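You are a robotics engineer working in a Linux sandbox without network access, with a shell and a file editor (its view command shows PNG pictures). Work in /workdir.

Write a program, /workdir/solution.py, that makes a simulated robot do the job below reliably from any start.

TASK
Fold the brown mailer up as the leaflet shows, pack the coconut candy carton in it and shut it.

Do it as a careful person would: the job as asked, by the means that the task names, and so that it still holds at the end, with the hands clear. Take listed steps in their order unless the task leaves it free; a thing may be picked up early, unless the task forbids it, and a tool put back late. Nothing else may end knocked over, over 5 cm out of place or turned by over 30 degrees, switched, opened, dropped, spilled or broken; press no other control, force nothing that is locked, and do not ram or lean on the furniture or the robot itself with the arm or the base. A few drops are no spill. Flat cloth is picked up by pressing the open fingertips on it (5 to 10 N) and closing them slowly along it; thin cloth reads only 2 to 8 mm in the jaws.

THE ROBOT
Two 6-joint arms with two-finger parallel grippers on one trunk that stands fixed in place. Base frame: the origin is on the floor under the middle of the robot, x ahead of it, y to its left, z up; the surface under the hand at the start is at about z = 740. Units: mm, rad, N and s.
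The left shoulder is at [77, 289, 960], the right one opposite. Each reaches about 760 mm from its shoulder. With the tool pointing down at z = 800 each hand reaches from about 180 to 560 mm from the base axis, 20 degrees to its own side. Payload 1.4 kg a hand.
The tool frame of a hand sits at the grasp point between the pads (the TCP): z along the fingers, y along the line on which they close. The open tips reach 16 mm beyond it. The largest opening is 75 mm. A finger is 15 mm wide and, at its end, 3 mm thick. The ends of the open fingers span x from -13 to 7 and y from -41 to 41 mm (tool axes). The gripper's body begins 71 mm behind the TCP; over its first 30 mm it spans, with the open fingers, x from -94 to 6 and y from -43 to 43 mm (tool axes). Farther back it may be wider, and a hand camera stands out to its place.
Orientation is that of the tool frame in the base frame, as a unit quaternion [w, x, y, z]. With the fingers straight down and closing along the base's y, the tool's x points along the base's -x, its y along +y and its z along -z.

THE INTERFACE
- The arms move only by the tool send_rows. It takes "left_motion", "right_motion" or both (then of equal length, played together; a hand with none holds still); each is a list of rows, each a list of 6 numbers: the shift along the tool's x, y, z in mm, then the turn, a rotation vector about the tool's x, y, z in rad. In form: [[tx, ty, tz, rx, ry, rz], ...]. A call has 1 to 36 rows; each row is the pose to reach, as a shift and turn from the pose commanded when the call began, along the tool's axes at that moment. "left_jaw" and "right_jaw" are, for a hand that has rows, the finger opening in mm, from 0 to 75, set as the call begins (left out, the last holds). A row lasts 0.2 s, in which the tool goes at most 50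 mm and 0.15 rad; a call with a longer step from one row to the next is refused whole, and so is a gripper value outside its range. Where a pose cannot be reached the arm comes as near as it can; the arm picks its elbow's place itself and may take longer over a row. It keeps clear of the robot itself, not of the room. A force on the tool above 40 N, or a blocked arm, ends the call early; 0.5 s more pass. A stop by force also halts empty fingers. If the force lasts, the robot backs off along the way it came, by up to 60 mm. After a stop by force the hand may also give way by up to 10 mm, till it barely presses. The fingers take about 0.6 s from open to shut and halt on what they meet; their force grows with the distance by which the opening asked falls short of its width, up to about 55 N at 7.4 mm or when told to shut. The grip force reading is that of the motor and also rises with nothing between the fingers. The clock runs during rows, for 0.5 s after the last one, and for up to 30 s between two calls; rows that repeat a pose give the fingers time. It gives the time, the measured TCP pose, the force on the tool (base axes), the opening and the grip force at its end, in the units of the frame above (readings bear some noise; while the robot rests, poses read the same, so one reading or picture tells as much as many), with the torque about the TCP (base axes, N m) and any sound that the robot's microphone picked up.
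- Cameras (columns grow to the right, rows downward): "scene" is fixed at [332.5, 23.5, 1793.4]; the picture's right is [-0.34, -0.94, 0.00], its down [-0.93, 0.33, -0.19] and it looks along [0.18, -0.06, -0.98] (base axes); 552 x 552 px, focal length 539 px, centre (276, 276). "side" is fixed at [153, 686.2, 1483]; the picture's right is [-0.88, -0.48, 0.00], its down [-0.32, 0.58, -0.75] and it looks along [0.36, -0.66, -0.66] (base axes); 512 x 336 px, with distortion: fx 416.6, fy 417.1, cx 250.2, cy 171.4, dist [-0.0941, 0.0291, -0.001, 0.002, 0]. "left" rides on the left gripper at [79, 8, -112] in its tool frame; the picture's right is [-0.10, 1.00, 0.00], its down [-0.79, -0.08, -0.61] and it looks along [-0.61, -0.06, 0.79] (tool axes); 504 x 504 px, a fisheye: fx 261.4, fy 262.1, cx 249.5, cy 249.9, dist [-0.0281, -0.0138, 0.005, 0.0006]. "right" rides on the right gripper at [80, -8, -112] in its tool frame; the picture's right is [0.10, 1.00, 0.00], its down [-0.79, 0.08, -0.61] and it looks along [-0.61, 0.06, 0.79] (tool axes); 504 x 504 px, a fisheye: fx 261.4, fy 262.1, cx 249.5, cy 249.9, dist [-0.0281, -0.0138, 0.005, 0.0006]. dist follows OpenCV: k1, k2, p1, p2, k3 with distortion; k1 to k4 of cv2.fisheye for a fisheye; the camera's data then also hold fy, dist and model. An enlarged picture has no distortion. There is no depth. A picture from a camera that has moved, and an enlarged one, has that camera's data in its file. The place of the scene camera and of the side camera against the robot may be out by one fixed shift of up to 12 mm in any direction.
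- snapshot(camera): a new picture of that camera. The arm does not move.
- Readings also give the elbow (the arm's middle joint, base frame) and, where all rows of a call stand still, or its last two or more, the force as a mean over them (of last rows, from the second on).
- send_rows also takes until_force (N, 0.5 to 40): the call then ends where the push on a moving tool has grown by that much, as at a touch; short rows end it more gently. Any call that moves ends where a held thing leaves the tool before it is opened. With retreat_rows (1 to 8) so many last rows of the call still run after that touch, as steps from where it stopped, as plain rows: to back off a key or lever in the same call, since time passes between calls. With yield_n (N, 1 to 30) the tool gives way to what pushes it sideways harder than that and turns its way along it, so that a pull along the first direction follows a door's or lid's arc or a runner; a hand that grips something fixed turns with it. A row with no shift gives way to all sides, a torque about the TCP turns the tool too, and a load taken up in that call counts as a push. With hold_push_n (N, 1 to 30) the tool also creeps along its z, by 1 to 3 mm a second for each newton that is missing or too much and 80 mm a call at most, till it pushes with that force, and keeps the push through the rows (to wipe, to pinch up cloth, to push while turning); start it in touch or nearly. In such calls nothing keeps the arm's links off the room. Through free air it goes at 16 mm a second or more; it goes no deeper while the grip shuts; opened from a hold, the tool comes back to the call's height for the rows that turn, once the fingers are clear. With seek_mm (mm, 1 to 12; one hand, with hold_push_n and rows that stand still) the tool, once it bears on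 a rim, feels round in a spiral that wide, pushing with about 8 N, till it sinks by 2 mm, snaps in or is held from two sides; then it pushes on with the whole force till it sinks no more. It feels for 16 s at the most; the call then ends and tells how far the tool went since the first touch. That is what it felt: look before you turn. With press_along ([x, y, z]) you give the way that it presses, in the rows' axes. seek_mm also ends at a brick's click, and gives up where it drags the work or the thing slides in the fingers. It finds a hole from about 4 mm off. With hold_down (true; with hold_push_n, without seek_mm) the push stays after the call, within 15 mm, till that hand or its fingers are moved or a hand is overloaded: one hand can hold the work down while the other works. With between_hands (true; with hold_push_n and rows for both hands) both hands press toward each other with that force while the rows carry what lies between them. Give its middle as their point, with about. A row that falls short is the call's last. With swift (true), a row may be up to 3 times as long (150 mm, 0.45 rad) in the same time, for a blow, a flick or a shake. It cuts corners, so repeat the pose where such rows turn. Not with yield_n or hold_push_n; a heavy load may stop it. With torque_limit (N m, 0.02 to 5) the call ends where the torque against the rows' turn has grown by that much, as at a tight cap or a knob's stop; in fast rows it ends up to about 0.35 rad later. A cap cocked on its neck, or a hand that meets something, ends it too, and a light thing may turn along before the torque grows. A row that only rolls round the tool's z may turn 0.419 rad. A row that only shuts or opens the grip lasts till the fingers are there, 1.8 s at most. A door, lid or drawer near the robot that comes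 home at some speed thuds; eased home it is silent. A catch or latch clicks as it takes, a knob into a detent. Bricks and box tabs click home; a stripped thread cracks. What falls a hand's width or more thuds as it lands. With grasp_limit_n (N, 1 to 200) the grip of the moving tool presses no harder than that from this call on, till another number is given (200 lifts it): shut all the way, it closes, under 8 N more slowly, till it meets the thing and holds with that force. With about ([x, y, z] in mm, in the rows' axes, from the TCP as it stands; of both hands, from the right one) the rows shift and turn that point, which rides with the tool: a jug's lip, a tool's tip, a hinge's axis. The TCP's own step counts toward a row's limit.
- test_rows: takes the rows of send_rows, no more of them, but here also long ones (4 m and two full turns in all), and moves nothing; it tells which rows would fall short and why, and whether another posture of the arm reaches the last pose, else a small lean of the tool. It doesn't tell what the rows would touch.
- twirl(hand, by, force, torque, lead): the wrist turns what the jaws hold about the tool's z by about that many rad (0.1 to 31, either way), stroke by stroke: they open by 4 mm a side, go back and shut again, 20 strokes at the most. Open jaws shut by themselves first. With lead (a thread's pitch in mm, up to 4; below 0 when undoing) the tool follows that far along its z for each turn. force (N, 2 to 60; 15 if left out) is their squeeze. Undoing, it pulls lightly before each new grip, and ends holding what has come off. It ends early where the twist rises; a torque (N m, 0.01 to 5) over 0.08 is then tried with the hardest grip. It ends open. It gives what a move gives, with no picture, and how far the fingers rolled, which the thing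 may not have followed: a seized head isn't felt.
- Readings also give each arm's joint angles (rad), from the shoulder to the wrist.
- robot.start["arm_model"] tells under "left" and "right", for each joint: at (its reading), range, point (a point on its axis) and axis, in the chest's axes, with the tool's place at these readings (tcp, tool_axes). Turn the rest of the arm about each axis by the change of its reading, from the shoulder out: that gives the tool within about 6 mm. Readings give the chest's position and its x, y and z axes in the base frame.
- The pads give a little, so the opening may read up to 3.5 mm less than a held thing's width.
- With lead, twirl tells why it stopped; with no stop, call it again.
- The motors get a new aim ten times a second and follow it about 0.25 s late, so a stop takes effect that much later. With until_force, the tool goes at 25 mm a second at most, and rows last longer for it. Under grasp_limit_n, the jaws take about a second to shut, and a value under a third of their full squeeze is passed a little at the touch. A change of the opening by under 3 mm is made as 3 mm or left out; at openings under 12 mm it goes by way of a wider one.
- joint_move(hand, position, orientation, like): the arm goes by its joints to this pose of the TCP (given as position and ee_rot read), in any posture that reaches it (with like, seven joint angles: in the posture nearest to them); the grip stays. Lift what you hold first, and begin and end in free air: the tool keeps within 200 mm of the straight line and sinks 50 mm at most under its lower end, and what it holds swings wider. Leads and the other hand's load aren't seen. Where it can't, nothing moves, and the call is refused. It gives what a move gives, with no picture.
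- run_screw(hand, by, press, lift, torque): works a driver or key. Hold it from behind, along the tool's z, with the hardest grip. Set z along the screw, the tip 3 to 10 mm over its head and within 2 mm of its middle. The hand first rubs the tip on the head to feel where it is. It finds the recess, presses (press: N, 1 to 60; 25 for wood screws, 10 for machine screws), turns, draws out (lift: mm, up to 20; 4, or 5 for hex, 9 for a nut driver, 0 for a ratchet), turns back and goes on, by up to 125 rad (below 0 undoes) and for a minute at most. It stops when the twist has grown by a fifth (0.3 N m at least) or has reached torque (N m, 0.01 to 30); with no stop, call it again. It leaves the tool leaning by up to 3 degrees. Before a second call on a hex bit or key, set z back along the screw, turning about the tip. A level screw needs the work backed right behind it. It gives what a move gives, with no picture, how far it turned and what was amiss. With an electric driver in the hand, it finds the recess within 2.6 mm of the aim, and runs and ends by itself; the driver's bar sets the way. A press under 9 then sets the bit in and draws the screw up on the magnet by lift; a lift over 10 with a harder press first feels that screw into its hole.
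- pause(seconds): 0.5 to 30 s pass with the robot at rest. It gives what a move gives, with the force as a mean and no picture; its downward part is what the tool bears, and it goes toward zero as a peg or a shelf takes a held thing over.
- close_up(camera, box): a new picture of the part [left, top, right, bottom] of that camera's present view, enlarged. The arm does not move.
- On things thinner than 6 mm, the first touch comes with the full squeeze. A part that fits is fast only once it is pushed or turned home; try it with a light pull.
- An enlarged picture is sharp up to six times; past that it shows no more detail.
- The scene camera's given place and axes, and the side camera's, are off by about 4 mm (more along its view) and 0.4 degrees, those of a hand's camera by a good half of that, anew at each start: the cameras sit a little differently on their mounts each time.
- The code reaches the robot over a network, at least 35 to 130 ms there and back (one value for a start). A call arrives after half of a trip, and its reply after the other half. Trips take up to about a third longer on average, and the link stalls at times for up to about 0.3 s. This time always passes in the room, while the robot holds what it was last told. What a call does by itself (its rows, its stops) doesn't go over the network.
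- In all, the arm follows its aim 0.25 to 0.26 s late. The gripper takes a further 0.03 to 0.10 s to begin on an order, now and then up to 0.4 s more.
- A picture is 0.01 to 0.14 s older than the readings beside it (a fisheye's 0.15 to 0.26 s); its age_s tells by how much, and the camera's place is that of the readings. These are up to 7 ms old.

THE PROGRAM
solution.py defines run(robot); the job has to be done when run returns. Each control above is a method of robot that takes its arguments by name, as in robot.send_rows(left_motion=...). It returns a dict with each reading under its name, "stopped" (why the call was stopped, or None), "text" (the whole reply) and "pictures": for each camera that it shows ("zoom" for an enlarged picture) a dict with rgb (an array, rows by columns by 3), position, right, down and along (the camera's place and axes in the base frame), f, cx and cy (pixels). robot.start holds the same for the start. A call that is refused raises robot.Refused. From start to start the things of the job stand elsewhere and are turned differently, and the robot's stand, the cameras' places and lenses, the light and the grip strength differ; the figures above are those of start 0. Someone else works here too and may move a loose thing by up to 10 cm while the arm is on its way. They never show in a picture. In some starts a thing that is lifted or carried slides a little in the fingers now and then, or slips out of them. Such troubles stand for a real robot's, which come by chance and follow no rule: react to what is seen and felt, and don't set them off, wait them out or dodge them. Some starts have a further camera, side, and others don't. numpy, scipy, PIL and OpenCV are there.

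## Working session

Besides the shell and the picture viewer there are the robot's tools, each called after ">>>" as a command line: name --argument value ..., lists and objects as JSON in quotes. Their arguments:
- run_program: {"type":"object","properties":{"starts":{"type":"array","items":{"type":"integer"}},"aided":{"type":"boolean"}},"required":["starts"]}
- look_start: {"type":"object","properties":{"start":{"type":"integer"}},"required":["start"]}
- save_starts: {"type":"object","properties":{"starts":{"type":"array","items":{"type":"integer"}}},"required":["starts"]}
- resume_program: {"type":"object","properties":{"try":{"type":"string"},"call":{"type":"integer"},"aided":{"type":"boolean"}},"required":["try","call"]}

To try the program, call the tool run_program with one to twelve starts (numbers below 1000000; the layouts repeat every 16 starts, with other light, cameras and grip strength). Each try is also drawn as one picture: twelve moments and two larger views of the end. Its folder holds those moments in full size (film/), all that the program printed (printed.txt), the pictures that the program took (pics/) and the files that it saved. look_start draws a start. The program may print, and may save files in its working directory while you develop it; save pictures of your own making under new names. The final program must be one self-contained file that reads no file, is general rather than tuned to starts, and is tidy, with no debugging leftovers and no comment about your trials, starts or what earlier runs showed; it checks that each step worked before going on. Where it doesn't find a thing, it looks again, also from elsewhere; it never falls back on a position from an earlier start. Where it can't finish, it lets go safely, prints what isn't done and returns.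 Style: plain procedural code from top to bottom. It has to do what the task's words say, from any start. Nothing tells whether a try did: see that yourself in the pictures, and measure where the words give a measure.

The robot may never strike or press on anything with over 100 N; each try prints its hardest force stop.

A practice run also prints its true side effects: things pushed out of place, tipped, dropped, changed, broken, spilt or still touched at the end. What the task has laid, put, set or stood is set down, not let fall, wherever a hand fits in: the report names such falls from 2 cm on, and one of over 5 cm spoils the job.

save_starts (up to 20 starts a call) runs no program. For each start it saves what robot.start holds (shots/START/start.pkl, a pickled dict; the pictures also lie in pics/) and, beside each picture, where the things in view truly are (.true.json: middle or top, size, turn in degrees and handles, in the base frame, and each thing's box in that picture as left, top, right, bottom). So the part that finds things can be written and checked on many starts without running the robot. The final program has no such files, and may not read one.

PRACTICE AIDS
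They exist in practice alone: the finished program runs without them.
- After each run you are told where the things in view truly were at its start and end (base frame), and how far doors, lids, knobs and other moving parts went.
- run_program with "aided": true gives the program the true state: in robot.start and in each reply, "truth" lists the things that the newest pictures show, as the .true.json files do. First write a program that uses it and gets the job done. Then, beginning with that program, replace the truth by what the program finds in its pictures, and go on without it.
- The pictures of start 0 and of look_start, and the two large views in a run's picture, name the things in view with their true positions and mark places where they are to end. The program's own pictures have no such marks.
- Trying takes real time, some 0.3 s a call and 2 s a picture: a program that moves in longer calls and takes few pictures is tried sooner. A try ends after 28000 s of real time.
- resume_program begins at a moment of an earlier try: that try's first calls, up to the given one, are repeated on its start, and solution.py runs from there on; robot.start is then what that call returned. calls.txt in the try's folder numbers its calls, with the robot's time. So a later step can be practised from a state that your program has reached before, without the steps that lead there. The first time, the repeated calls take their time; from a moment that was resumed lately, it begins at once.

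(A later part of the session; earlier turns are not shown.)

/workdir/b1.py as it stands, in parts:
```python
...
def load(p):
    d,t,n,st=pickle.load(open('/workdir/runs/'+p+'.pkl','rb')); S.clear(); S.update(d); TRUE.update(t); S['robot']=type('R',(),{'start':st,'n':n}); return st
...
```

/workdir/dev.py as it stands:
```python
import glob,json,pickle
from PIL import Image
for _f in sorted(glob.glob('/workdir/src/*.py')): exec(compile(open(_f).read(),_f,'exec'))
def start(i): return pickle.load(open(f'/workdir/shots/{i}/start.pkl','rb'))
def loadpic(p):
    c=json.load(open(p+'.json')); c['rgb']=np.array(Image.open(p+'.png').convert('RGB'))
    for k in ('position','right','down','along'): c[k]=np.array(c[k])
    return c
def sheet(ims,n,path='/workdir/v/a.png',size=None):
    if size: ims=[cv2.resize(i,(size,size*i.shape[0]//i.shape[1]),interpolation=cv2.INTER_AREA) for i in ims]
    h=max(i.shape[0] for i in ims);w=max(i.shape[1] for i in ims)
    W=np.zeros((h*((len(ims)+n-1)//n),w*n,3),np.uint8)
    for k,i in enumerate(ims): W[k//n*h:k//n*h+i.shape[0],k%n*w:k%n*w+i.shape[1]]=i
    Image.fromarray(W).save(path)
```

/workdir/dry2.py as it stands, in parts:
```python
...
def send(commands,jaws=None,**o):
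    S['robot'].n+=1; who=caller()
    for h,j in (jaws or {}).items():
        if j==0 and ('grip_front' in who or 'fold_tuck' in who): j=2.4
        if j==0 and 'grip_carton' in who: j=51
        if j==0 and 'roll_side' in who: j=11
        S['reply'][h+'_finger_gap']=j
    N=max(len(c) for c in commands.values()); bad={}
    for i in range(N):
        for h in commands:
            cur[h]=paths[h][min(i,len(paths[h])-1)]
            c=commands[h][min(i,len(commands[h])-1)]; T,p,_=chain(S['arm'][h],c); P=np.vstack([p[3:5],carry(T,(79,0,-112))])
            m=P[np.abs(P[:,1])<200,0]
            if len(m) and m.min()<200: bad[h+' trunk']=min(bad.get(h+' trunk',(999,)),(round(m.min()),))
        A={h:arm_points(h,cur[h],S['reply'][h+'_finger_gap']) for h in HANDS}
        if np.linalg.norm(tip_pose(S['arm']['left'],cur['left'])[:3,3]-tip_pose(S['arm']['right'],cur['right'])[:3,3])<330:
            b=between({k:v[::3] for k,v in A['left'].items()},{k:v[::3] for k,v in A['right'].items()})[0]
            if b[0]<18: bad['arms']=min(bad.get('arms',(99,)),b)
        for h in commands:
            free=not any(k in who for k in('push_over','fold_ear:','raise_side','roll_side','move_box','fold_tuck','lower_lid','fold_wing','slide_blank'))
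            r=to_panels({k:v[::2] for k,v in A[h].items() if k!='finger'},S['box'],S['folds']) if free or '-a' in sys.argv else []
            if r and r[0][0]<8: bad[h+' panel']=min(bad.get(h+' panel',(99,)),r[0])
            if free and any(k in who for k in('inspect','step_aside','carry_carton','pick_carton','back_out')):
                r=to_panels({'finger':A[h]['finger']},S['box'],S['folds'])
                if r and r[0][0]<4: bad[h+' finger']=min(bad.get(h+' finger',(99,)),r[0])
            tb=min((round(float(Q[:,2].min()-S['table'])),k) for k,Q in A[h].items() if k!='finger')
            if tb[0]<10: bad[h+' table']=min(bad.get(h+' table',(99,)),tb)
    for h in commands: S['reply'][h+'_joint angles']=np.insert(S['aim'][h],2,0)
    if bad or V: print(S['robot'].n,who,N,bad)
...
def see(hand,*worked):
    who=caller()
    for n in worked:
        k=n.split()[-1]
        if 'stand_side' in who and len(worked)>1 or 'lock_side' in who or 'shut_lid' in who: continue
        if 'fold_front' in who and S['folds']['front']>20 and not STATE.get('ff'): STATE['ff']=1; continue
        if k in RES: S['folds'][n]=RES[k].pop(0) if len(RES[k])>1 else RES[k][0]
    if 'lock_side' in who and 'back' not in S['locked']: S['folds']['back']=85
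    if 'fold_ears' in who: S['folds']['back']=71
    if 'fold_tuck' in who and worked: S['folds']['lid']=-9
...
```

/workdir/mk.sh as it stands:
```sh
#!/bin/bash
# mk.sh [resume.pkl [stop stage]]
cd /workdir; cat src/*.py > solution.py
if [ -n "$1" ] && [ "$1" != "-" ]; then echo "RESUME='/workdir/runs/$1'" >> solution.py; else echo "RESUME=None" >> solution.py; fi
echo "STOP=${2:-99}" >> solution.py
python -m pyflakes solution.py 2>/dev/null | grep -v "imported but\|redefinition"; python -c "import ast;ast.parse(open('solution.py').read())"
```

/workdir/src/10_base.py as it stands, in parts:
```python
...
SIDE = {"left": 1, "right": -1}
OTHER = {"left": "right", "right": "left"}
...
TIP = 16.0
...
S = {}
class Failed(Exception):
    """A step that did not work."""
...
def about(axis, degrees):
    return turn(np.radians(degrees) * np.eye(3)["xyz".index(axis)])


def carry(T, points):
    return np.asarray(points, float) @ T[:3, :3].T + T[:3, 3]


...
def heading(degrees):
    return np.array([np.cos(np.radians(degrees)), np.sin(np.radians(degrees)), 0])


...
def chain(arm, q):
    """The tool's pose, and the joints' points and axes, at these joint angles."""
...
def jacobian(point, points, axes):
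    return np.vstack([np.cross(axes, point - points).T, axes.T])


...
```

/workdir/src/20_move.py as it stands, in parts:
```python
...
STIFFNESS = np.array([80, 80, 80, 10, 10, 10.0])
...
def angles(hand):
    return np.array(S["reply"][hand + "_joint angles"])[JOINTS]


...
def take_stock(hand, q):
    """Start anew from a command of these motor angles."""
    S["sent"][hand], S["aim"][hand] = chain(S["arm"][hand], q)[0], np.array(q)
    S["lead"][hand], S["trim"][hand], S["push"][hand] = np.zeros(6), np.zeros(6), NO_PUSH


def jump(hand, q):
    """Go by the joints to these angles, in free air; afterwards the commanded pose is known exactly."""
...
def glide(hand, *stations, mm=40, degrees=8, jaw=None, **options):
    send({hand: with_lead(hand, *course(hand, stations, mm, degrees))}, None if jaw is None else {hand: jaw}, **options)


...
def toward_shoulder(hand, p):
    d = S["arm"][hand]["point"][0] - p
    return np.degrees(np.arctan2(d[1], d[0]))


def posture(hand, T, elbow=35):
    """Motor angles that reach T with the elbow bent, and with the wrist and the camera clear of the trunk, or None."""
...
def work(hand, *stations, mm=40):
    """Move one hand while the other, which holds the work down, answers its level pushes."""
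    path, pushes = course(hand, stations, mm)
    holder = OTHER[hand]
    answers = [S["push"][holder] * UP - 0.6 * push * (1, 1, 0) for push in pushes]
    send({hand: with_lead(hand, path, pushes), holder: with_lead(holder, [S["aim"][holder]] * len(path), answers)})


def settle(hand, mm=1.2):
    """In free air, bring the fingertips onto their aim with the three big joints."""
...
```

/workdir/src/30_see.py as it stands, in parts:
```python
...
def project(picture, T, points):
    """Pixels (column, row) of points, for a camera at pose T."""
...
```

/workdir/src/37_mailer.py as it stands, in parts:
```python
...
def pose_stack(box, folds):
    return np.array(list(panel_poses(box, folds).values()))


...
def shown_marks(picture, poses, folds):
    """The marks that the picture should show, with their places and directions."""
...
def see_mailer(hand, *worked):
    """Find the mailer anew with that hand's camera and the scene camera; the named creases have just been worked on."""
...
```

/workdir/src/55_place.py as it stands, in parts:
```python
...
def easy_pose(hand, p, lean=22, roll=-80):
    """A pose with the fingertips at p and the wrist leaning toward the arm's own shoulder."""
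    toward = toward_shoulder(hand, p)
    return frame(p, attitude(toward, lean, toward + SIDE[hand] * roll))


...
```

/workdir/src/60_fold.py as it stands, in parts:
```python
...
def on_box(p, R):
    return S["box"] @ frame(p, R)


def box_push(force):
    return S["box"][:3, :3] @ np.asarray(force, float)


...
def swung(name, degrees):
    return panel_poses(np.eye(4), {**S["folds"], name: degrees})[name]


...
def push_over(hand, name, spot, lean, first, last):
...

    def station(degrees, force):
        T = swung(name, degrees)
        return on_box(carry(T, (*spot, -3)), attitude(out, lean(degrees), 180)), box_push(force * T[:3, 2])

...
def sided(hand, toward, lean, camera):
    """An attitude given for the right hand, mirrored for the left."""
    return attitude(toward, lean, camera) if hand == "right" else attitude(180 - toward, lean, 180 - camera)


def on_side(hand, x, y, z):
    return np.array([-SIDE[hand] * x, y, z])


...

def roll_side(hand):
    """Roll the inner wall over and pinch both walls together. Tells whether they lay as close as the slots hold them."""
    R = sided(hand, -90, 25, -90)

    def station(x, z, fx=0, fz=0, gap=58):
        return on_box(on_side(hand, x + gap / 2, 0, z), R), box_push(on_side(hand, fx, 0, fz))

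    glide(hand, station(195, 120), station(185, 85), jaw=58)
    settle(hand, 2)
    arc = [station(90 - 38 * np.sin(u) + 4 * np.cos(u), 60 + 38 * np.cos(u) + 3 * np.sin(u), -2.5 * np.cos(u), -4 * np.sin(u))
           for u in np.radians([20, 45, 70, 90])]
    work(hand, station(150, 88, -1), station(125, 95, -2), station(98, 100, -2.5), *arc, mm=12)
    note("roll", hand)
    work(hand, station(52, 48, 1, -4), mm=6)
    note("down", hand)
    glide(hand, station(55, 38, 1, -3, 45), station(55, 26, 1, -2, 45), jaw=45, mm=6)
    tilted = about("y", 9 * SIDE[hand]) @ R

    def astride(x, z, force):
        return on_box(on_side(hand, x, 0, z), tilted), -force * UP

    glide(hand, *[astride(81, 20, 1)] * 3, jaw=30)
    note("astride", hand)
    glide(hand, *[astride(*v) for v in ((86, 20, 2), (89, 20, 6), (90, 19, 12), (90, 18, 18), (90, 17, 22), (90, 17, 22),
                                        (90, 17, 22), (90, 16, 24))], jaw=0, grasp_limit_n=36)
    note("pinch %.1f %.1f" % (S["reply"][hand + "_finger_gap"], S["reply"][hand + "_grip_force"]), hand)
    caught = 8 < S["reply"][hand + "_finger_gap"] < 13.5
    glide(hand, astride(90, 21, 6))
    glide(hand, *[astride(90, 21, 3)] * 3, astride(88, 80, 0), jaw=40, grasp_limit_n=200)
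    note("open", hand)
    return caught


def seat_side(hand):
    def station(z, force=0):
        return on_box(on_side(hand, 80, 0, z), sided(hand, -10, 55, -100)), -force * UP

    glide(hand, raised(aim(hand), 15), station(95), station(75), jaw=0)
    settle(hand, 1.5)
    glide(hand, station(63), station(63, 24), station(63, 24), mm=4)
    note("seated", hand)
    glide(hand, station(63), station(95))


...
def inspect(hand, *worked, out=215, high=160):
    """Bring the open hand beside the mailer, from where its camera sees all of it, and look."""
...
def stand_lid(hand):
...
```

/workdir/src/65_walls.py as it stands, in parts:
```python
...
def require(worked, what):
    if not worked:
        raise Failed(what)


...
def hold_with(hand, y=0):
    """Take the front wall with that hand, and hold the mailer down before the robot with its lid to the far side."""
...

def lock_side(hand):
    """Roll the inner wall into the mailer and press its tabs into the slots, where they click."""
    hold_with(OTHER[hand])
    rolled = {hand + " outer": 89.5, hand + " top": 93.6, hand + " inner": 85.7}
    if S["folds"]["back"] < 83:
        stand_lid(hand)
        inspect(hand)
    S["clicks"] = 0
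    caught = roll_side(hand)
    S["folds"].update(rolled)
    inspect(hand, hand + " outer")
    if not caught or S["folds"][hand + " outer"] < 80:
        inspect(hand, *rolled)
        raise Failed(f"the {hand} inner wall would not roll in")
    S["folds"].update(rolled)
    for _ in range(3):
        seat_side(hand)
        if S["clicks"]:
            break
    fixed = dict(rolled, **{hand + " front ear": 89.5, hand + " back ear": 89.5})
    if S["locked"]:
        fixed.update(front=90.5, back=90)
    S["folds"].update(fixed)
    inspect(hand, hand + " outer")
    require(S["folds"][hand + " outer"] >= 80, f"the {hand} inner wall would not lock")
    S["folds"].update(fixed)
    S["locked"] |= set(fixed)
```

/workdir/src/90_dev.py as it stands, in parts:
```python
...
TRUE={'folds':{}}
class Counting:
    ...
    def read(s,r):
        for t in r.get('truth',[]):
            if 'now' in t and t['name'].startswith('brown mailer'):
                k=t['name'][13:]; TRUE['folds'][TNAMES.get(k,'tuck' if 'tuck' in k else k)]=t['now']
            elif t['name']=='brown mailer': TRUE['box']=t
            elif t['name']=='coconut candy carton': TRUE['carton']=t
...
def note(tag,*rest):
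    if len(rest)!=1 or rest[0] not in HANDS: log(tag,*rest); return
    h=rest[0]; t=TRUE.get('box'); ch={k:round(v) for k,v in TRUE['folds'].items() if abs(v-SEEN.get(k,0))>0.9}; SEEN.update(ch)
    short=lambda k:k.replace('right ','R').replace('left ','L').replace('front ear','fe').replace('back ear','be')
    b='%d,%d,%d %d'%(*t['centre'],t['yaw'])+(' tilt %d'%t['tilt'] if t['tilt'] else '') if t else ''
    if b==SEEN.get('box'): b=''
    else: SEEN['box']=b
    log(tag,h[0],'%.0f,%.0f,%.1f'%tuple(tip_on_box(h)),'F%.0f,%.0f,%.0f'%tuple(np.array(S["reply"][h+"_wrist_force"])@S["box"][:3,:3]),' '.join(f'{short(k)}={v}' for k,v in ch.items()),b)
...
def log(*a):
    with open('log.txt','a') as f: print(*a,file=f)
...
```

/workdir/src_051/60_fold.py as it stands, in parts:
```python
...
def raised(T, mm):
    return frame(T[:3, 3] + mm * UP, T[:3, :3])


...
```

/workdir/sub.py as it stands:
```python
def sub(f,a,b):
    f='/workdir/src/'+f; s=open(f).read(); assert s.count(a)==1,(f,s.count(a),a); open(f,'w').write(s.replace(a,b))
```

```bash
cd /workdir && python - <<'E'
from sub import sub
sub('60_fold.py','''    caught = 8 < S["reply"][hand + "_finger_gap"] < 13.5
    glide(hand, astride(90, 21, 6))
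''','''    caught = 8 < S["reply"][hand + "_finger_gap"] < 13.5
    if caught and not S["clicks"]:
        # With a lighter grip the pads slide down the walls and draw the tabs into the slots.
        glide(hand, *[astride(90, z, 24) for z in (16, 16, 16, 14, 12, 10, 10)], jaw=0, grasp_limit_n=13)
        note("slid %.1f %.1f" % (S["reply"][hand + "_finger_gap"], S["reply"][hand + "_grip_force"]), hand)
    glide(hand, astride(90, 21, 6))
''')
E
./mk.sh '064_start*/s11.pkl' 12
```

```text
(no output)
```

>>> resume_program --try "064_start127" --call 454 --aided true

```text
start 127: the program ran to its end; ended at 744 s after 42 calls; force stops 0; side effects: none; picture: runs/065_start127/film.png
truly, at the start (base frame, mm): brown mailer middle [438.0, 109.0, 741.0], turned -49.0 degrees; coconut candy carton middle [363.0, -82.0, 756.0], turned -100.0 degrees; brown mailer inside top [441.0, 111.0, 743.0], turned -49.0 degrees; brown mailer front wall middle [371.0, 52.0, 741.0], turned to 0.0 degrees (shut 90.0, open 0.0); brown mailer left front ear middle [297.0, 140.0, 741.0], turned to -0.0 degrees (shut 90.0, open 0.0); brown mailer left wall top middle [337.0, 226.0, 741.0], turned to 0.0 degrees (shut 90.0, open 0.0); brown mailer left inner wall middle [316.0, 250.0, 741.0], turned to 0.0 degrees (shut 90.0, open 0.0); brown mailer left outer wall middle [358.0, 202.0, 741.0], turned to -0.0 degrees (shut 90.0, open 0.0); brown mailer right front ear middle [448.0, -36.0, 741.0], turned to -0.0 degrees (shut 90.0, open 0.0); brown mailer left back ear middle [428.0, 253.0, 741.0], turned to 0.0 degrees (shut 90.0, open 0.0); brown mailer right outer wall middle [518.0, 16.0, 741.0], turned to -0.0 degrees (shut 90.0, open 0.0); brown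 mailer back wall middle [505.0, 166.0, 741.0], turned to -0.0 degrees (shut 90.0, open 0.0); brown mailer right wall top middle [539.0, -9.0, 741.0], turned to 0.0 degrees (shut 90.0, open 0.0); cross pin middle [511.0, -246.0, 754.0], turned -90.0 degrees; brown mailer right inner wall middle [560.0, -33.0, 741.0], turned to 0.0 degrees (shut 90.0, open 0.0); brown mailer left lid wing middle [504.0, 302.0, 741.0], turned to 0.0 degrees (shut 90.0, open 0.0)
truly, at the end (base frame, mm): brown mailer middle [453.0, 13.0, 741.0], turned -88.0 degrees; coconut candy carton middle [367.0, -425.0, 756.0], turned -178.0 degrees; brown mailer inside top [457.0, 13.0, 743.0], turned -88.0 degrees; cross pin middle [511.0, -354.0, 754.0], turned -90.0 degrees; cross pin middle [511.0, -318.0, 754.0], turned -90.0 degrees; cross pin middle [511.0, -282.0, 754.0], turned -90.0 degrees; brown mailer left inner wall middle [447.0, 168.0, 812.0], turned to 1.3 degrees (shut 90.0, open 0.0); pin rest middle [510.0, -300.0, 749.0], turned -90.0 degrees; cross pin middle [511.0, -246.0, 754.0], turned -90.0 degrees; brown mailer left wall top middle [448.0, 148.0, 787.0], turned to 1.2 degrees (shut 90.0, open 0.0); press spindle middle [615.0, -345.0, 788.0], turned 0.0 degrees; brown mailer left lid wing middle [511.0, 119.0, 858.0], turned to 0.0 degrees (shut 90.0, open 0.0); brown mailer left outer wall middle [449.0, 126.0, 763.0], turned to 47.9 degrees (shut 90.0, open 0.0); brown mailer left front ear middle [417.0, 102.0, 769.0], turned to 90.3 degrees (shut 90.0, open 0.0); cross beam middle [615.0, -430.0, 756.0], turned 0.0 degrees; brown mailer right wall top middle [456.0, -77.0, 800.0], turned to 86.5 degrees (shut 90.0, open 0.0)
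truly, parts that move: brown mailer front wall turns from 90 (shut) to 0 (open) degrees: 0 at the start, 0 to 141.5 on the way, 90.1 at the end; brown mailer left front ear turns from 90 (shut) to 0 (open) degrees: -0 at the start, -14.2 to 156.6 on the way, 90.3 at the end; brown mailer left wall top turns from 90 (shut) to 0 (open) degrees: 0 at the start, 0 to 6.9 on the way, 1.2 at the end; brown mailer left inner wall turns from 90 (shut) to 0 (open) degrees: 0 at the start, 0 to 6.1 on the way, 1.3 at the end; brown mailer left outer wall turns from 90 (shut) to 0 (open) degrees: -0 at the start, -0 to 89.9 on the way, 47.9 at the end; brown mailer right front ear turns from 90 (shut) to 0 (open) degrees: -0 at the start, -14.2 to 161.4 on the way, 89.5 at the end; brown mailer left back ear turns from 90 (shut) to 0 (open) degrees: 0 at the start, -20.8 to 151.5 on the way, 87.3 at the end; brown mailer right outer wall turns from 90 (shut) to 0 (open) degrees: -0 at the start, -0 to 90.4 on the way, 89.5 at the end
stopped: stopped
not done: lock the left wall, pack the carton, fold the tuck, fold the right wing, fold the left wing, shut the lid
```

```bash
cd /workdir && cut -c1-170 $(ls -d runs/*/ | tail -1)log.txt | head -40
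```

```text
## 12 lock_side ('right',)
look461 0.32 [err 1.3 -0.6 -0.2 back 84/84 Rfe 100/96 Rbe 92/86] r 215,-71,161.0 F2,4,0 front=90 Lfe=90 Ltop=1 Linner=1 Louter=48 Rfe=96 Lbe=87 Router=47 back=84 Rtop=1 R
roll r 80,-1,59.8 F0,1,5 Router=90 Rtop=78 Rinner=12 Rbe=90 453,13,741 -88
down r 82,-1,48.0 F-0,1,6 Rtop=91 Rinner=19 
astride r 83,1,23.6 F3,-2,2 Rfe=90 Router=89 back=86 Rtop=90 Rinner=68 
pinch 11.1 34.7 r 87,-3,17.9 F3,-3,22 Router=90 Rtop=76 Rinner=104 
   HEARD 471 ['heard: click, click']
slid 12.2 16.0 r 88,-4,9.8 F1,-1,22 Rtop=80 Rinner=100 
open r 79,7,88.2 F1,1,-1 Rinner=99 453,13,742 -88
look477 0.34 [err 2.5 -0.4 0.3 back 88/88 Rfe 105/90 Router 93/90 Rtop 91/80 Rinner 83/99] r 215,-74,158.0 F-2,0,-4 back=88 
seated r 83,-6,52.8 F-1,2,16 Rtop=86 Rinner=94 453,13,741 -88
look486 0.33 [err 1.5 0.2 0.4 back 88/88 Rfe 103/90 Rbe 98/90 Router 93/90 Rtop 78/86] r 214,-75,159.9 F-1,4,1 Rinner=93 453,13,742 -88
== s12 call 486 t 726
```

```bash
cd /workdir && python - <<'E'
from sub import sub
s=open('src/60_fold.py').read()
a=s.index('def roll_side(hand):'); b=s.index('    tilted = about("y", 9 * SIDE[hand]) @ R')
s=s[:a]+'''def astride(hand, x, z, gap=0, roll=0, fx=0, fz=0):
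    """The fingers close across a side wall, the inner one at x and z; with a roll above zero the outer one is lower."""
    R = about("y", -roll * SIDE[hand])
    p = on_side(hand, x, 0, z) + R @ on_side(hand, gap / 2, 0, 0)
    return on_box(p, R @ sided(hand, -90, 25, -90)), box_push(on_side(hand, fx, 0, fz))


def roll_side(hand):
    """Roll the inner wall over the ears with the inner finger."""
    glide(hand, astride(hand, 195, 120, 58), astride(hand, 185, 85, 58), jaw=58)
    settle(hand, 2)
    arc = [(90 - 38 * np.sin(u) + 4 * np.cos(u), 60 + 38 * np.cos(u) + 3 * np.sin(u), -2.5 * np.cos(u), -4 * np.sin(u))
           for u in np.radians([20, 45, 70, 90])]
    way = [(150, 88, -1, 0), (125, 95, -2, 0), (98, 100, -2.5, 0)] + arc
    work(hand, *[astride(hand, x, z, 58, 0, fx, fz) for x, z, fx, fz in way], mm=12)
    note("roll", hand)
    work(hand, astride(hand, 52, 48, 58, 0, 1, -4), mm=6)


def reroll_side(hand):
    """Stand a wall that is already curled up with the outer finger, then bring the inner one down on its end."""
    def behind(degrees, off=0, force=0):
        x, _, z = np.abs(carry(swung(hand + " outer", degrees), on_side(hand, 141, 0, -3)))
        return astride(hand, x + off - 41, z + 41, 58, 45, -force)

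    first = max(15, S["folds"][hand + " outer"] - 12)
    glide(hand, raised(behind(first, 50)[0], 50), behind(first, 35), behind(first, 5), jaw=58)
    settle(hand, 2)
    work(hand, *[behind(a, 0, 2) for a in np.linspace(first, 90, 7)[1:]])
    note("stood", hand)
    work(hand, astride(hand, 45, 68, 58, 22, -1), astride(hand, 44, 48, 58, 0, 0, -3), mm=8)


def pinch_side(hand):
    """Pinch the inner and the outer wall together. Tells whether they lay as close as the slots hold them."""
    def station(x, z, force):
        return astride(hand, x, z, roll=-9, fz=-force)

    note("down", hand)
    glide(hand, astride(hand, 55, 38, 45, 0, 1, -3), astride(hand, 55, 26, 45, 0, 1, -2), jaw=45, mm=6)
'''+s[s.index('    glide(hand, *[astride(81, 20, 1)] * 3, jaw=30)'):]
a=s.index('    glide(hand, *[astride(81, 20, 1)] * 3, jaw=30)'); b=s.index('def seat_side')
s=s[:a]+s[a:b].replace('astride(','station(')+s[b:]
open('src/60_fold.py','w').write(s)
s=open('src/65_walls.py').read()
a=s.index('def lock_side(hand):')
s=s[:a]+'''def check_rolled(hand):
    """Look whether the side wall still stands with the hand off it; if it has sprung back, find how it lies."""
    outer, top, inner = (f"{hand} {name}" for name in ("outer", "top", "inner"))
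    rolled = {outer: 89.5, top: 93.6, inner: 85.7}
    S["folds"].update(rolled)
    inspect(hand, outer)
    if S["folds"][outer] < 80:
        S["folds"].update({top: 52, inner: 62})
        see_mailer(hand, outer, top, inner)
        raise Failed(f"the {hand} inner wall would not stay in its slots")
    S["folds"].update(rolled)


def lock_side(hand):
    """Roll the inner wall into the mailer and press its tabs into the slots, where they click."""
    hold_with(OTHER[hand])
    if S["folds"]["back"] < 83:
        stand_lid(hand)
        inspect(hand)
    S["clicks"] = 0
    if S["folds"][hand + " top"] + S["folds"][hand + " inner"] < 60:
        roll_side(hand)
    else:
        reroll_side(hand)
    caught = pinch_side(hand)
    check_rolled(hand)
    require(caught or S["clicks"], f"the {hand} inner wall would not roll in")
    for _ in range(3):
        seat_side(hand)
        if S["clicks"]:
            break
    fixed = {hand + " front ear": 89.5, hand + " back ear": 89.5, **({"front": 90.5, "back": 90} if S["locked"] else {})}
    S["folds"].update(fixed)
    check_rolled(hand)
    S["folds"].update(fixed)
    S["locked"] |= {*fixed, hand + " outer", hand + " top", hand + " inner"}
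'''
open('src/65_walls.py','w').write(s)
E
sed -n '/^def pinch_side/,/^def seat_side/p' src/60_fold.py
sed -i "s/'roll_side' in who: j=11/'pinch_side' in who: j=11/; s/'raise_side','roll_side'/'raise_side','roll_side','pinch_side'/; s/or 'lock_side' in who or 'shut_lid'/or 'lock_side' in who or 'check_rolled' in who or 'shut_lid'/" dry2.py
./mk.sh; cat > t8.py <<'E'
from dry2 import *
import dry2
for step,*a in [(loosen_front,),(fold_back,),(fold_front,),(fold_ears,'right'),(fold_ears,'left'),(stand_side,'left'),(stand_side,'right')]: step(*a)
for h in ('right','left'):
    print('##',h); S['folds'].update({h+' top':52,h+' inner':62}); lock_side(h)
E
python t8.py | awk '/## right/,0' | grep -v seat_side | cut -c1-150
```

```text
def pinch_side(hand):
    """Pinch the inner and the outer wall together. Tells whether they lay as close as the slots hold them."""
    def station(x, z, force):
        return astride(hand, x, z, roll=-9, fz=-force)

    note("down", hand)
    glide(hand, astride(hand, 55, 38, 45, 0, 1, -3), astride(hand, 55, 26, 45, 0, 1, -2), jaw=45, mm=6)
    glide(hand, *[station(81, 20, 1)] * 3, jaw=30)
    note("astride", hand)
    glide(hand, *[station(*v) for v in ((86, 20, 2), (89, 20, 6), (90, 19, 12), (90, 18, 18), (90, 17, 22), (90, 17, 22),
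                                        (90, 17, 22), (90, 16, 24))], jaw=0, grasp_limit_n=36)
    note("pinch %.1f %.1f" % (S["reply"][hand + "_finger_gap"], S["reply"][hand + "_grip_force"]), hand)
    caught = 8 < S["reply"][hand + "_finger_gap"] < 13.5
    if caught and not S["clicks"]:
        # With a lighter grip the pads slide down the walls and draw the tabs into the slots.
        glide(hand, *[station(90, z, 24) for z in (16, 16, 16, 14, 12, 10, 10)], jaw=0, grasp_limit_n=13)
        note("slid %.1f %.1f" % (S["reply"][hand + "_finger_gap"], S["reply"][hand + "_grip_force"]), hand)
    glide(hand, station(90, 21, 6))
    glide(hand, *[station(90, 21, 3)] * 3, station(88, 80, 0), jaw=40, grasp_limit_n=200)
    note("open", hand)
    return caught


def seat_side(hand):
## right
119 pinch_side:219<lock_side:163 4 {'arms': (6, 'wrist', 'wrist')}
120 pinch_side:221<lock_side:163 8 {'arms': (7, 'wrist', 'wrist')}
121 pinch_side:227<lock_side:163 7 {'arms': (11, 'wrist', 'wrist')}
122 pinch_side:229<lock_side:163 3 {'arms': (10, 'wrist', 'wrist')}
123 pinch_side:230<lock_side:163 5 {'arms': (10, 'wrist', 'wrist')}
## left
147 pinch_side:219<lock_side:163 4 {'arms': (9, 'wrist', 'wrist')}
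148 pinch_side:221<lock_side:163 8 {'arms': (13, 'wrist', 'wrist')}
149 pinch_side:227<lock_side:163 7 {'arms': (17, 'wrist', 'wrist')}
150 pinch_side:229<lock_side:163 3 {'arms': (17, 'wrist', 'wrist')}
151 pinch_side:230<lock_side:163 5 {'arms': (17, 'wrist', 'wrist')}
```

```bash
cd /workdir && cat > src/95_tmp.py <<'E'
def begin(robot):
    d,t,n,s0=pickle.load(open('/workdir/runs/064_start216/s11.pkl','rb')); S.update(d); TRUE.update(t); S['robot']=Counting(robot,505); S['robot'].start=s0; S['reply']=robot.start
    take_stock('right',angles('right')); jump('right',angles('right')); S['folds'].update(back=84)
    try: check_rolled('right')
    except Failed as e: log(e)
E
./mk.sh - 12
```

```text
(no output)
```

>>> resume_program --try "064_start216" --call 505 --aided true

```text
start 216: the program ran to its end; ended at 876 s after 47 calls; force stops 1, the hardest at 40 N; side effects: none; picture: runs/066_start216/film.png
truly, at the start (base frame, mm): brown mailer middle [402.0, 228.0, 741.0], turned -104.0 degrees; coconut candy carton middle [464.0, -8.0, 756.0], turned -40.0 degrees; brown mailer inside top [406.0, 227.0, 743.0], turned -104.0 degrees; brown mailer left front ear middle [347.0, 362.0, 741.0], turned to -0.0 degrees (shut 90.0, open 0.0); brown mailer left wall top middle [441.0, 378.0, 741.0], turned to 0.0 degrees (shut 90.0, open 0.0); brown mailer left outer wall middle [433.0, 347.0, 741.0], turned to -0.0 degrees (shut 90.0, open 0.0); brown mailer left inner wall middle [449.0, 409.0, 741.0], turned to 0.0 degrees (shut 90.0, open 0.0); brown mailer front wall middle [317.0, 250.0, 741.0], turned to 0.0 degrees (shut 90.0, open 0.0); brown mailer left back ear middle [515.0, 319.0, 741.0], turned to 0.0 degrees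 (shut 90.0, open 0.0); brown mailer back wall middle [487.0, 206.0, 741.0], turned to -0.0 degrees (shut 90.0, open 0.0); cross pin middle [561.0, -304.0, 754.0], turned -90.0 degrees; cross pin middle [561.0, -268.0, 754.0], turned -90.0 degrees; brown mailer right front ear middle [289.0, 137.0, 741.0], turned to -0.0 degrees (shut 90.0, open 0.0); cross pin middle [561.0, -232.0, 754.0], turned -90.0 degrees; brown mailer left lid wing middle [598.0, 284.0, 741.0], turned to 0.0 degrees (shut 90.0, open 0.0); pin rest middle [560.0, -250.0, 749.0], turned -90.0 degrees
truly, at the end (base frame, mm): brown mailer middle [430.0, 10.0, 741.0], turned -92.0 degrees; coconut candy carton middle [351.0, -434.0, 756.0], turned 180.0 degrees; brown mailer inside top [434.0, 10.0, 743.0], turned -92.0 degrees; brown mailer left inner wall middle [437.0, 164.0, 812.0], turned to 1.2 degrees (shut 90.0, open 0.0); brown mailer left wall top middle [436.0, 144.0, 787.0], turned to 1.2 degrees (shut 90.0, open 0.0); cross pin middle [566.0, -325.0, 754.0], turned -80.0 degrees; cross pin middle [559.0, -290.0, 754.0], turned -80.0 degrees; cross pin middle [553.0, -254.0, 754.0], turned -80.0 degrees; brown mailer left front ear middle [401.0, 102.0, 769.0], turned to 87.3 degrees (shut 90.0, open 0.0); brown mailer left lid wing middle [497.0, 111.0, 858.0], turned to 0.0 degrees (shut 90.0, open 0.0); brown mailer left outer wall middle [435.0, 123.0, 763.0], turned to 48.2 degrees (shut 90.0, open 0.0); cross pin middle [543.0, -220.0, 754.0], turned -79.0 degrees; pin rest middle [555.0, -273.0, 749.0], turned -79.0 degrees; brown mailer right lid wing middle [488.0, -96.0, 858.0], turned to 0.8 degrees (shut 90.0, open 0.0); brown mailer right wall top middle [426.0, -80.0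, 800.0], turned to 81.7 degrees (shut 90.0, open 0.0); brown mailer right front ear middle [394.0, -79.0, 769.0], turned to 89.5 degrees (shut 90.0, open 0.0)
truly, parts that move: brown mailer left front ear turns from 90 (shut) to 0 (open) degrees: -0 at the start, -29 to 156.5 on the way, 87.3 at the end; brown mailer left wall top turns from 90 (shut) to 0 (open) degrees: 0 at the start, -0.1 to 7.3 on the way, 1.2 at the end; brown mailer left outer wall turns from 90 (shut) to 0 (open) degrees: -0 at the start, -0 to 90.4 on the way, 48.2 at the end; brown mailer left inner wall turns from 90 (shut) to 0 (open) degrees: 0 at the start, 0 to 6.4 on the way, 1.2 at the end; brown mailer front wall turns from 90 (shut) to 0 (open) degrees: 0 at the start, 0 to 147.2 on the way, 90.2 at the end; brown mailer left back ear turns from 90 (shut) to 0 (open) degrees: 0 at the start, -18.3 to 151.2 on the way, 86.9 at the end; brown mailer back wall turns from 90 (shut) to 0 (open) degrees: -0 at the start, -0.3 to 142.9 on the way, 88 at the end; brown mailer right front ear turns from 90 (shut) to 0 (open) degrees: -0 at the start, -29 to 155.8 on the way, 89.5 at the end
stopped: stopped
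not done: lock the left wall, pack the carton, fold the tuck, fold the right wing, fold the left wing, shut the lid
```

```bash
cd /workdir && rm src/95_tmp.py; cut -c1-170 $(ls -d runs/*/ | tail -1)log.txt | head -30; awk '/^## 3/,/^## 4/' runs/064_start216/log.txt | cut -c1-140; grep -c . runs/064_start216/calls.txt; grep -B8 -A3 RETRY runs/064_start124/log.txt | cut -c1-160;  grep -B8 -A3 RETRY runs/064_start222/log.txt | cut -c1-160
```

```text
look510 0.29 [err 1.3 -1.3 -0.0 back 85/84 Rfe 84/89 Router 52/47 Rinner 125/64] r 214,-72,159.7 F1,5,1 Lfe=90 Ltop=1 Louter=48 Linner=1 front=90 Lbe=87 back=84 Rfe=89 Ro
look513 0.37 [err 0.9 -1.7 -0.0 back 85/84 Rfe 78/89 Router 52/47 Rtop 53/50 Rinner 58/64] r 213,-74,159.1 F2,4,0  
the right inner wall would not stay in its slots
## 12 lock_side ('right',)
stood r 76,-4,66.3 F2,-0,-3 Router=86 Rwing=1 
down r 72,-3,42.2 F3,-4,0 Rfe=90 Router=81 Rbe=89 Rtop=55 Rinner=68 
  restart stopped in row 3 (right hand): the held thing left the tool; the commanded pose is now the measured one
astride r 84,-4,16.3 F4,-5,2 Router=89 Rtop=67 Rinner=97 443,-3,742 -90
pinch 11.3 33.0 r 90,-8,12.3 F4,-3,26 Router=90 Rbe=90 Rtop=68 Rinner=112 443,-2,741 -90
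slid 12.0 10.5 r 90,-8,1.0 F1,0,22 Rtop=76 Rinner=104 
open r 80,6,86.0 F1,0,-1  443,-2,742 -90
look531 0.34 [err 1.0 -1.2 0.4 back 85/84 Rfe 81/90 Router 91/90 Rinner 90/104] r 215,-74,158.1 F-1,-2,-1  
   HEARD 536 ['heard: click, click']
seated r 81,-2,56.6 F-0,1,17 back=88 Rtop=82 Rinner=98 443,-2,741 -90
look541 0.32 [err 1.4 -0.7 0.5 back 89/88 Rfe 114/90 Rbe 71/90 Router 91/90 Rtop 71/82] r 213,-76,158.6 F0,5,0  443,-1,742 -90
== s12 call 541 t 857
## 3 place_blank ()
look71 0.38 [err 0.0 -0.0 0.0 ] l -135,-162,212.6 F2,-2,-2  
look80 0.33 [err -1.4 1.7 0.4 ] l -311,-152,210.6 F1,-0,-2  341,54,741 -104
look89 0.33 [err -0.7 1.7 0.2 ] l -359,-3,210.6 F0,-0,-2  333,45,742 -82
look98 0.34 [err 0.6 2.4 0.4 ] l -343,94,209.3 F1,0,-3  336,44,742 -63
RETRY Stopped a move ended early: stopped in row 8 (right hand): the force on the tool passed its limit at 40 N (the readings are from after
look119 0.33 [err 0.9 2.3 0.2 ] l -324,153,208.2 F2,1,0  327,42,742 -58
look128 0.31 [err 1.6 2.0 0.7 ] l -229,310,210.6 F-0,0,-3  324,16,742 -29
look137 0.30 [err 1.3 2.0 0.6 ] l -137,395,209.7 F-0,-1,-4  345,-13,742 -11
look146 0.33 [err 1.9 1.6 0.9 ] l -148,395,209.7 F0,-1,-2  387,-11,742 -6
look155 0.34 [err 1.7 1.8 0.3 ] l -143,395,209.8 F-0,-1,-2  417,-1,742 0
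== s3 call 155 t 284
## 4 calibrate (10,)
570
look375 0.37 [err -0.9 0.9 0.1 back 67/66 Lfe 91/92] l -217,-67,159.6 F-0,3,0 Lfe=92 439,-2,741 -89
== s9 call 375 t 582
## 10 stand_side ('left',)
look379 0.37 [err -1.3 -0.1 0.3 back 68/66 Lfe 90/92 Lbe 90/88 Louter 1/0] l -217,-69,159.4 F2,-4,-2  
tilted r 53,-56,38.2 F-3,5,-2 front=86 441,-13,745 -90 tilt 3
under l -195,1,16.1 F-3,4,-4 front=90 446,-2,742 -90
held l -79,-1,101.2 F-2,-5,0  446,-2,741 -90
look392 0.36 [err 0.3 -1.0 -0.0 back 68/67 Louter 2/1] l -216,-68,159.8 F-2,4,1  
RETRY Failed the left side wall would not come up
look396 0.36 [err -0.1 -1.9 0.1 back 68/67 Lfe 90/92 Lbe 89/88 Louter 1/1] l -216,-74,158.0 F0,-5,-1  
tilted r 50,-60,35.4 F-4,4,-2 Router=4 442,-7,749 -90 tilt 4
under l -197,-0,14.9 F-4,4,-4 Louter=9 Ltop=5 Linner=4 Router=1 444,-5,742 -90
pushed 141.1 8.5 r -29,-25,29.6 F-3,-8,10 front=140 Lfe=-9 Rfe=-9 
pushed 142.9 9.4 r -29,-24,28.2 F-4,-8,10 front=142 Lfe=-14 Rfe=-14 
pushed 143.2 10.7 r -29,-23,27.7 F-2,-8,11 front=143 Lfe=-17 Rfe=-17 
pushed 144.4 11.9 r -29,-23,26.5 F-4,-8,12 front=144 Lfe=-20 Rfe=-20 
pushed 144.9 12.9 r -29,-22,26.0 F-3,-8,12 front=145 Lfe=-24 Rfe=-24 
pushed 146.1 13.6 r -29,-22,24.6 F-3,-8,13 front=146 Lfe=-27 Rfe=-27 
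held 147.1 r -29,-21,23.9 F-3,-7,12 front=148 Lfe=-32 Rfe=-32 
look319 0.24 [err -0.4 -1.0 0.1 front 33/87 back 84/84] r -60,-217,159.5 F3,0,1 front=87 Lfe=-14 Rfe=-14 
RETRY Stopped the front wall would not stay up
look333 0.25 [err -0.0 -0.9 0.5 front 41/87 back 73/73] l -84,298,189.5 F-1,0,2 back=73 404,-2,742 -3
look337 0.25 [err -0.4 -1.2 0.5 front 29/87 back 74/73] r -54,-305,189.8 F-4,1,-2  
look341 0.32 [err -0.8 -0.9 0.5 front 89/87 back 74/73] r -57,-219,158.3 F4,-2,1  
```

```bash
cd /workdir && cat > t7.py <<'E'
from dev import *
d,t,n,s0=pickle.load(open('runs/061_start120/s2.pkl','rb')); S.update(d)
for p in ((270,-54),(270,-150),(330,-54),(330,-150),(400,-50),(400,-150),(480,-50),(560,-50),(560,50)):
    out=[]
    for lean in (22,10,0,-10,-20):
        T=easy_pose('right',np.array([*p,744.]),lean); q=posture('right',T)
        if q is None: out.append('    -    '); continue
        F,pts,ax=chain(S['arm']['right'],q)
        J=jacobian(carry(F,(0,0,TIP)),pts,ax)[:3]/1000; K=np.linalg.inv(J@np.diag(1/STIFFNESS)@J.T)/1000
        r=-heading(toward_shoulder('right',T[:3,3]))
        out.append('%.2f %.2f'%(-K[2,0]/K[0,0],-(K@r)[2]/(r@K@r)))
    print(p,round(np.hypot(p[0]-77,p[1]+289)),out)
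E
python t7.py; python - <<'E'
from dev import *
L=pickle.load(open('runs/064_start222/look319.pkl','rb')); M=pickle.load(open('runs/064_start15/look072.pkl','rb'))
ims=[]
for D in (L,M):
    for p in D['pics'].values():
        im=p['rgb'].copy(); b,f,_=D['est']; _,pts,_=shown_marks(p,pose_stack(b,f),f)
        for u,v in project(p,p['pose'],pts): cv2.circle(im,(int(u),int(v)),1,(0,0,255),-1)
        ims.append(im)
    print(D['worked'],D['loose'],D['folds']['front'])
sheet(ims,4,size=480)
E
```

```text
(270, -54) 304 ['    -    ', '1.10 1.57', '0.70 0.93', '0.31 0.05', '0.01 -0.48']
(270, -150) 238 ['    -    ', '1.58 2.05', '1.01 1.13', '0.30 -0.19', '-0.21 -0.78']
(330, -54) 345 ['1.28 1.47', '1.03 1.35', '0.66 0.81', '0.28 0.11', '-0.03 -0.35']
(330, -150) 289 ['1.53 1.73', '1.38 1.66', '0.89 0.95', '0.26 -0.01', '-0.21 -0.54']
(400, -50) 402 ['1.13 1.26', '0.92 1.11', '0.60 0.69', '0.25 0.15', '-0.05 -0.24']
(400, -150) 352 ['1.33 1.45', '1.17 1.31', '0.76 0.79', '0.24 0.10', '-0.17 -0.34']
(480, -50) 469 ['0.98 1.05', '0.80 0.89', '0.52 0.55', '    -    ', '    -    ']
(560, -50) 539 ['0.84 0.87', '0.66 0.70', '    -    ', '    -    ', '    -    ']
(560, 50) 590 ['0.72 0.74', '    -    ', '    -    ', '    -    ', '    -    ']
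('front', 'back') ['front', 'back', 'lid'] 21.354346915951744
() ['front', 'back', 'lid'] 0.0
```

View /workdir/v/a.png

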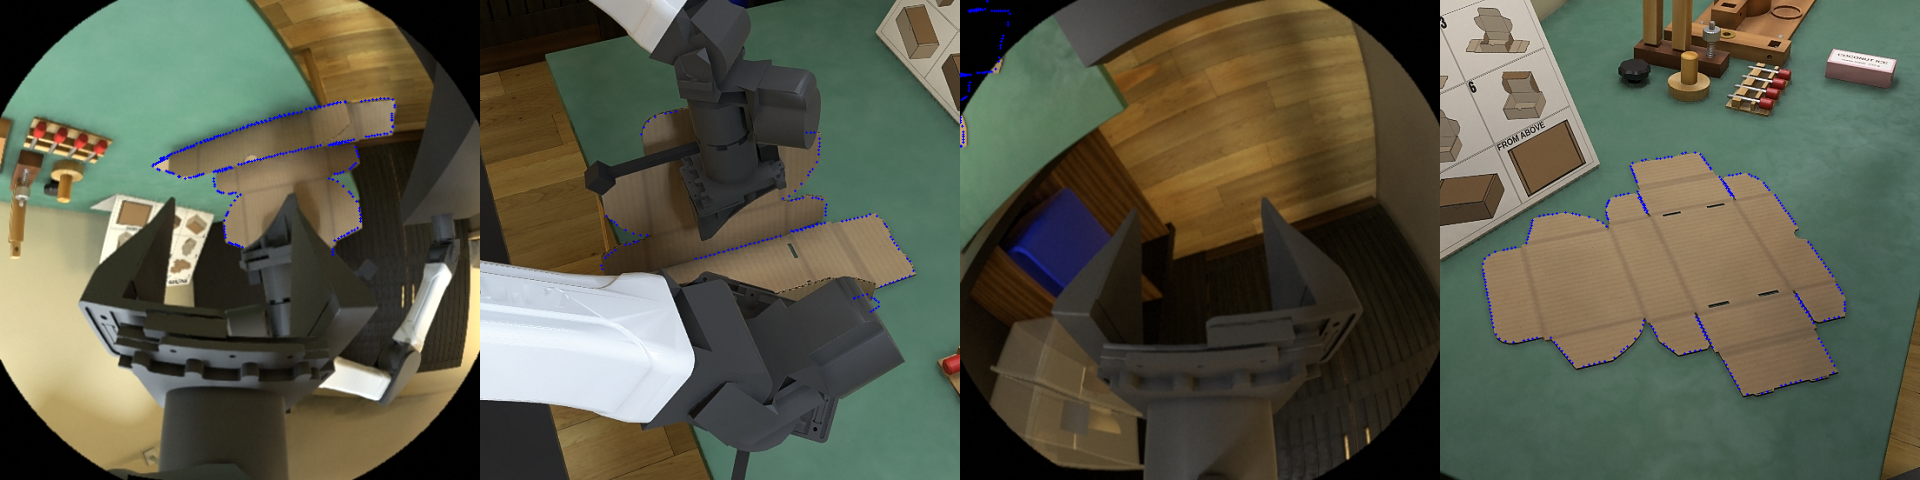

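```bash
cd /workdir && python - <<'E'
from dev import *
ims=[]
for f in sorted(glob.glob('runs/064_start216/look*.pkl'))[:34]:
    D=pickle.load(open(f,'rb')); p=D['pics']['scene']
    steps=np.arange(-110,110,1.25); g=np.stack(np.broadcast_arrays(540-steps[:,None],-190-steps,755.),-1)
    px=project(p,p['pose'],g).astype(np.float32); im=cv2.remap(p['rgb'],px[...,0],px[...,1],1)
    cv2.putText(im,f[-7:-4],(2,14),0,0.5,(255,255,0),1); ims.append(im)
sheet(ims,9)
E
grep "^== s" runs/064_start216/log.txt | tr '\n' ' '
```

```text
== s1 call 46 t 73 == s2 call 65 t 111 == s3 call 155 t 284 == s4 call 223 t 380 == s5 call 261 t 443 == s6 call 307 t 513 == s7 call 335 t 554 == s8 call 374 t 614 == s9 call 413 t 672 == s10 call 430 t 700 == s11 call 466 t 747 
```

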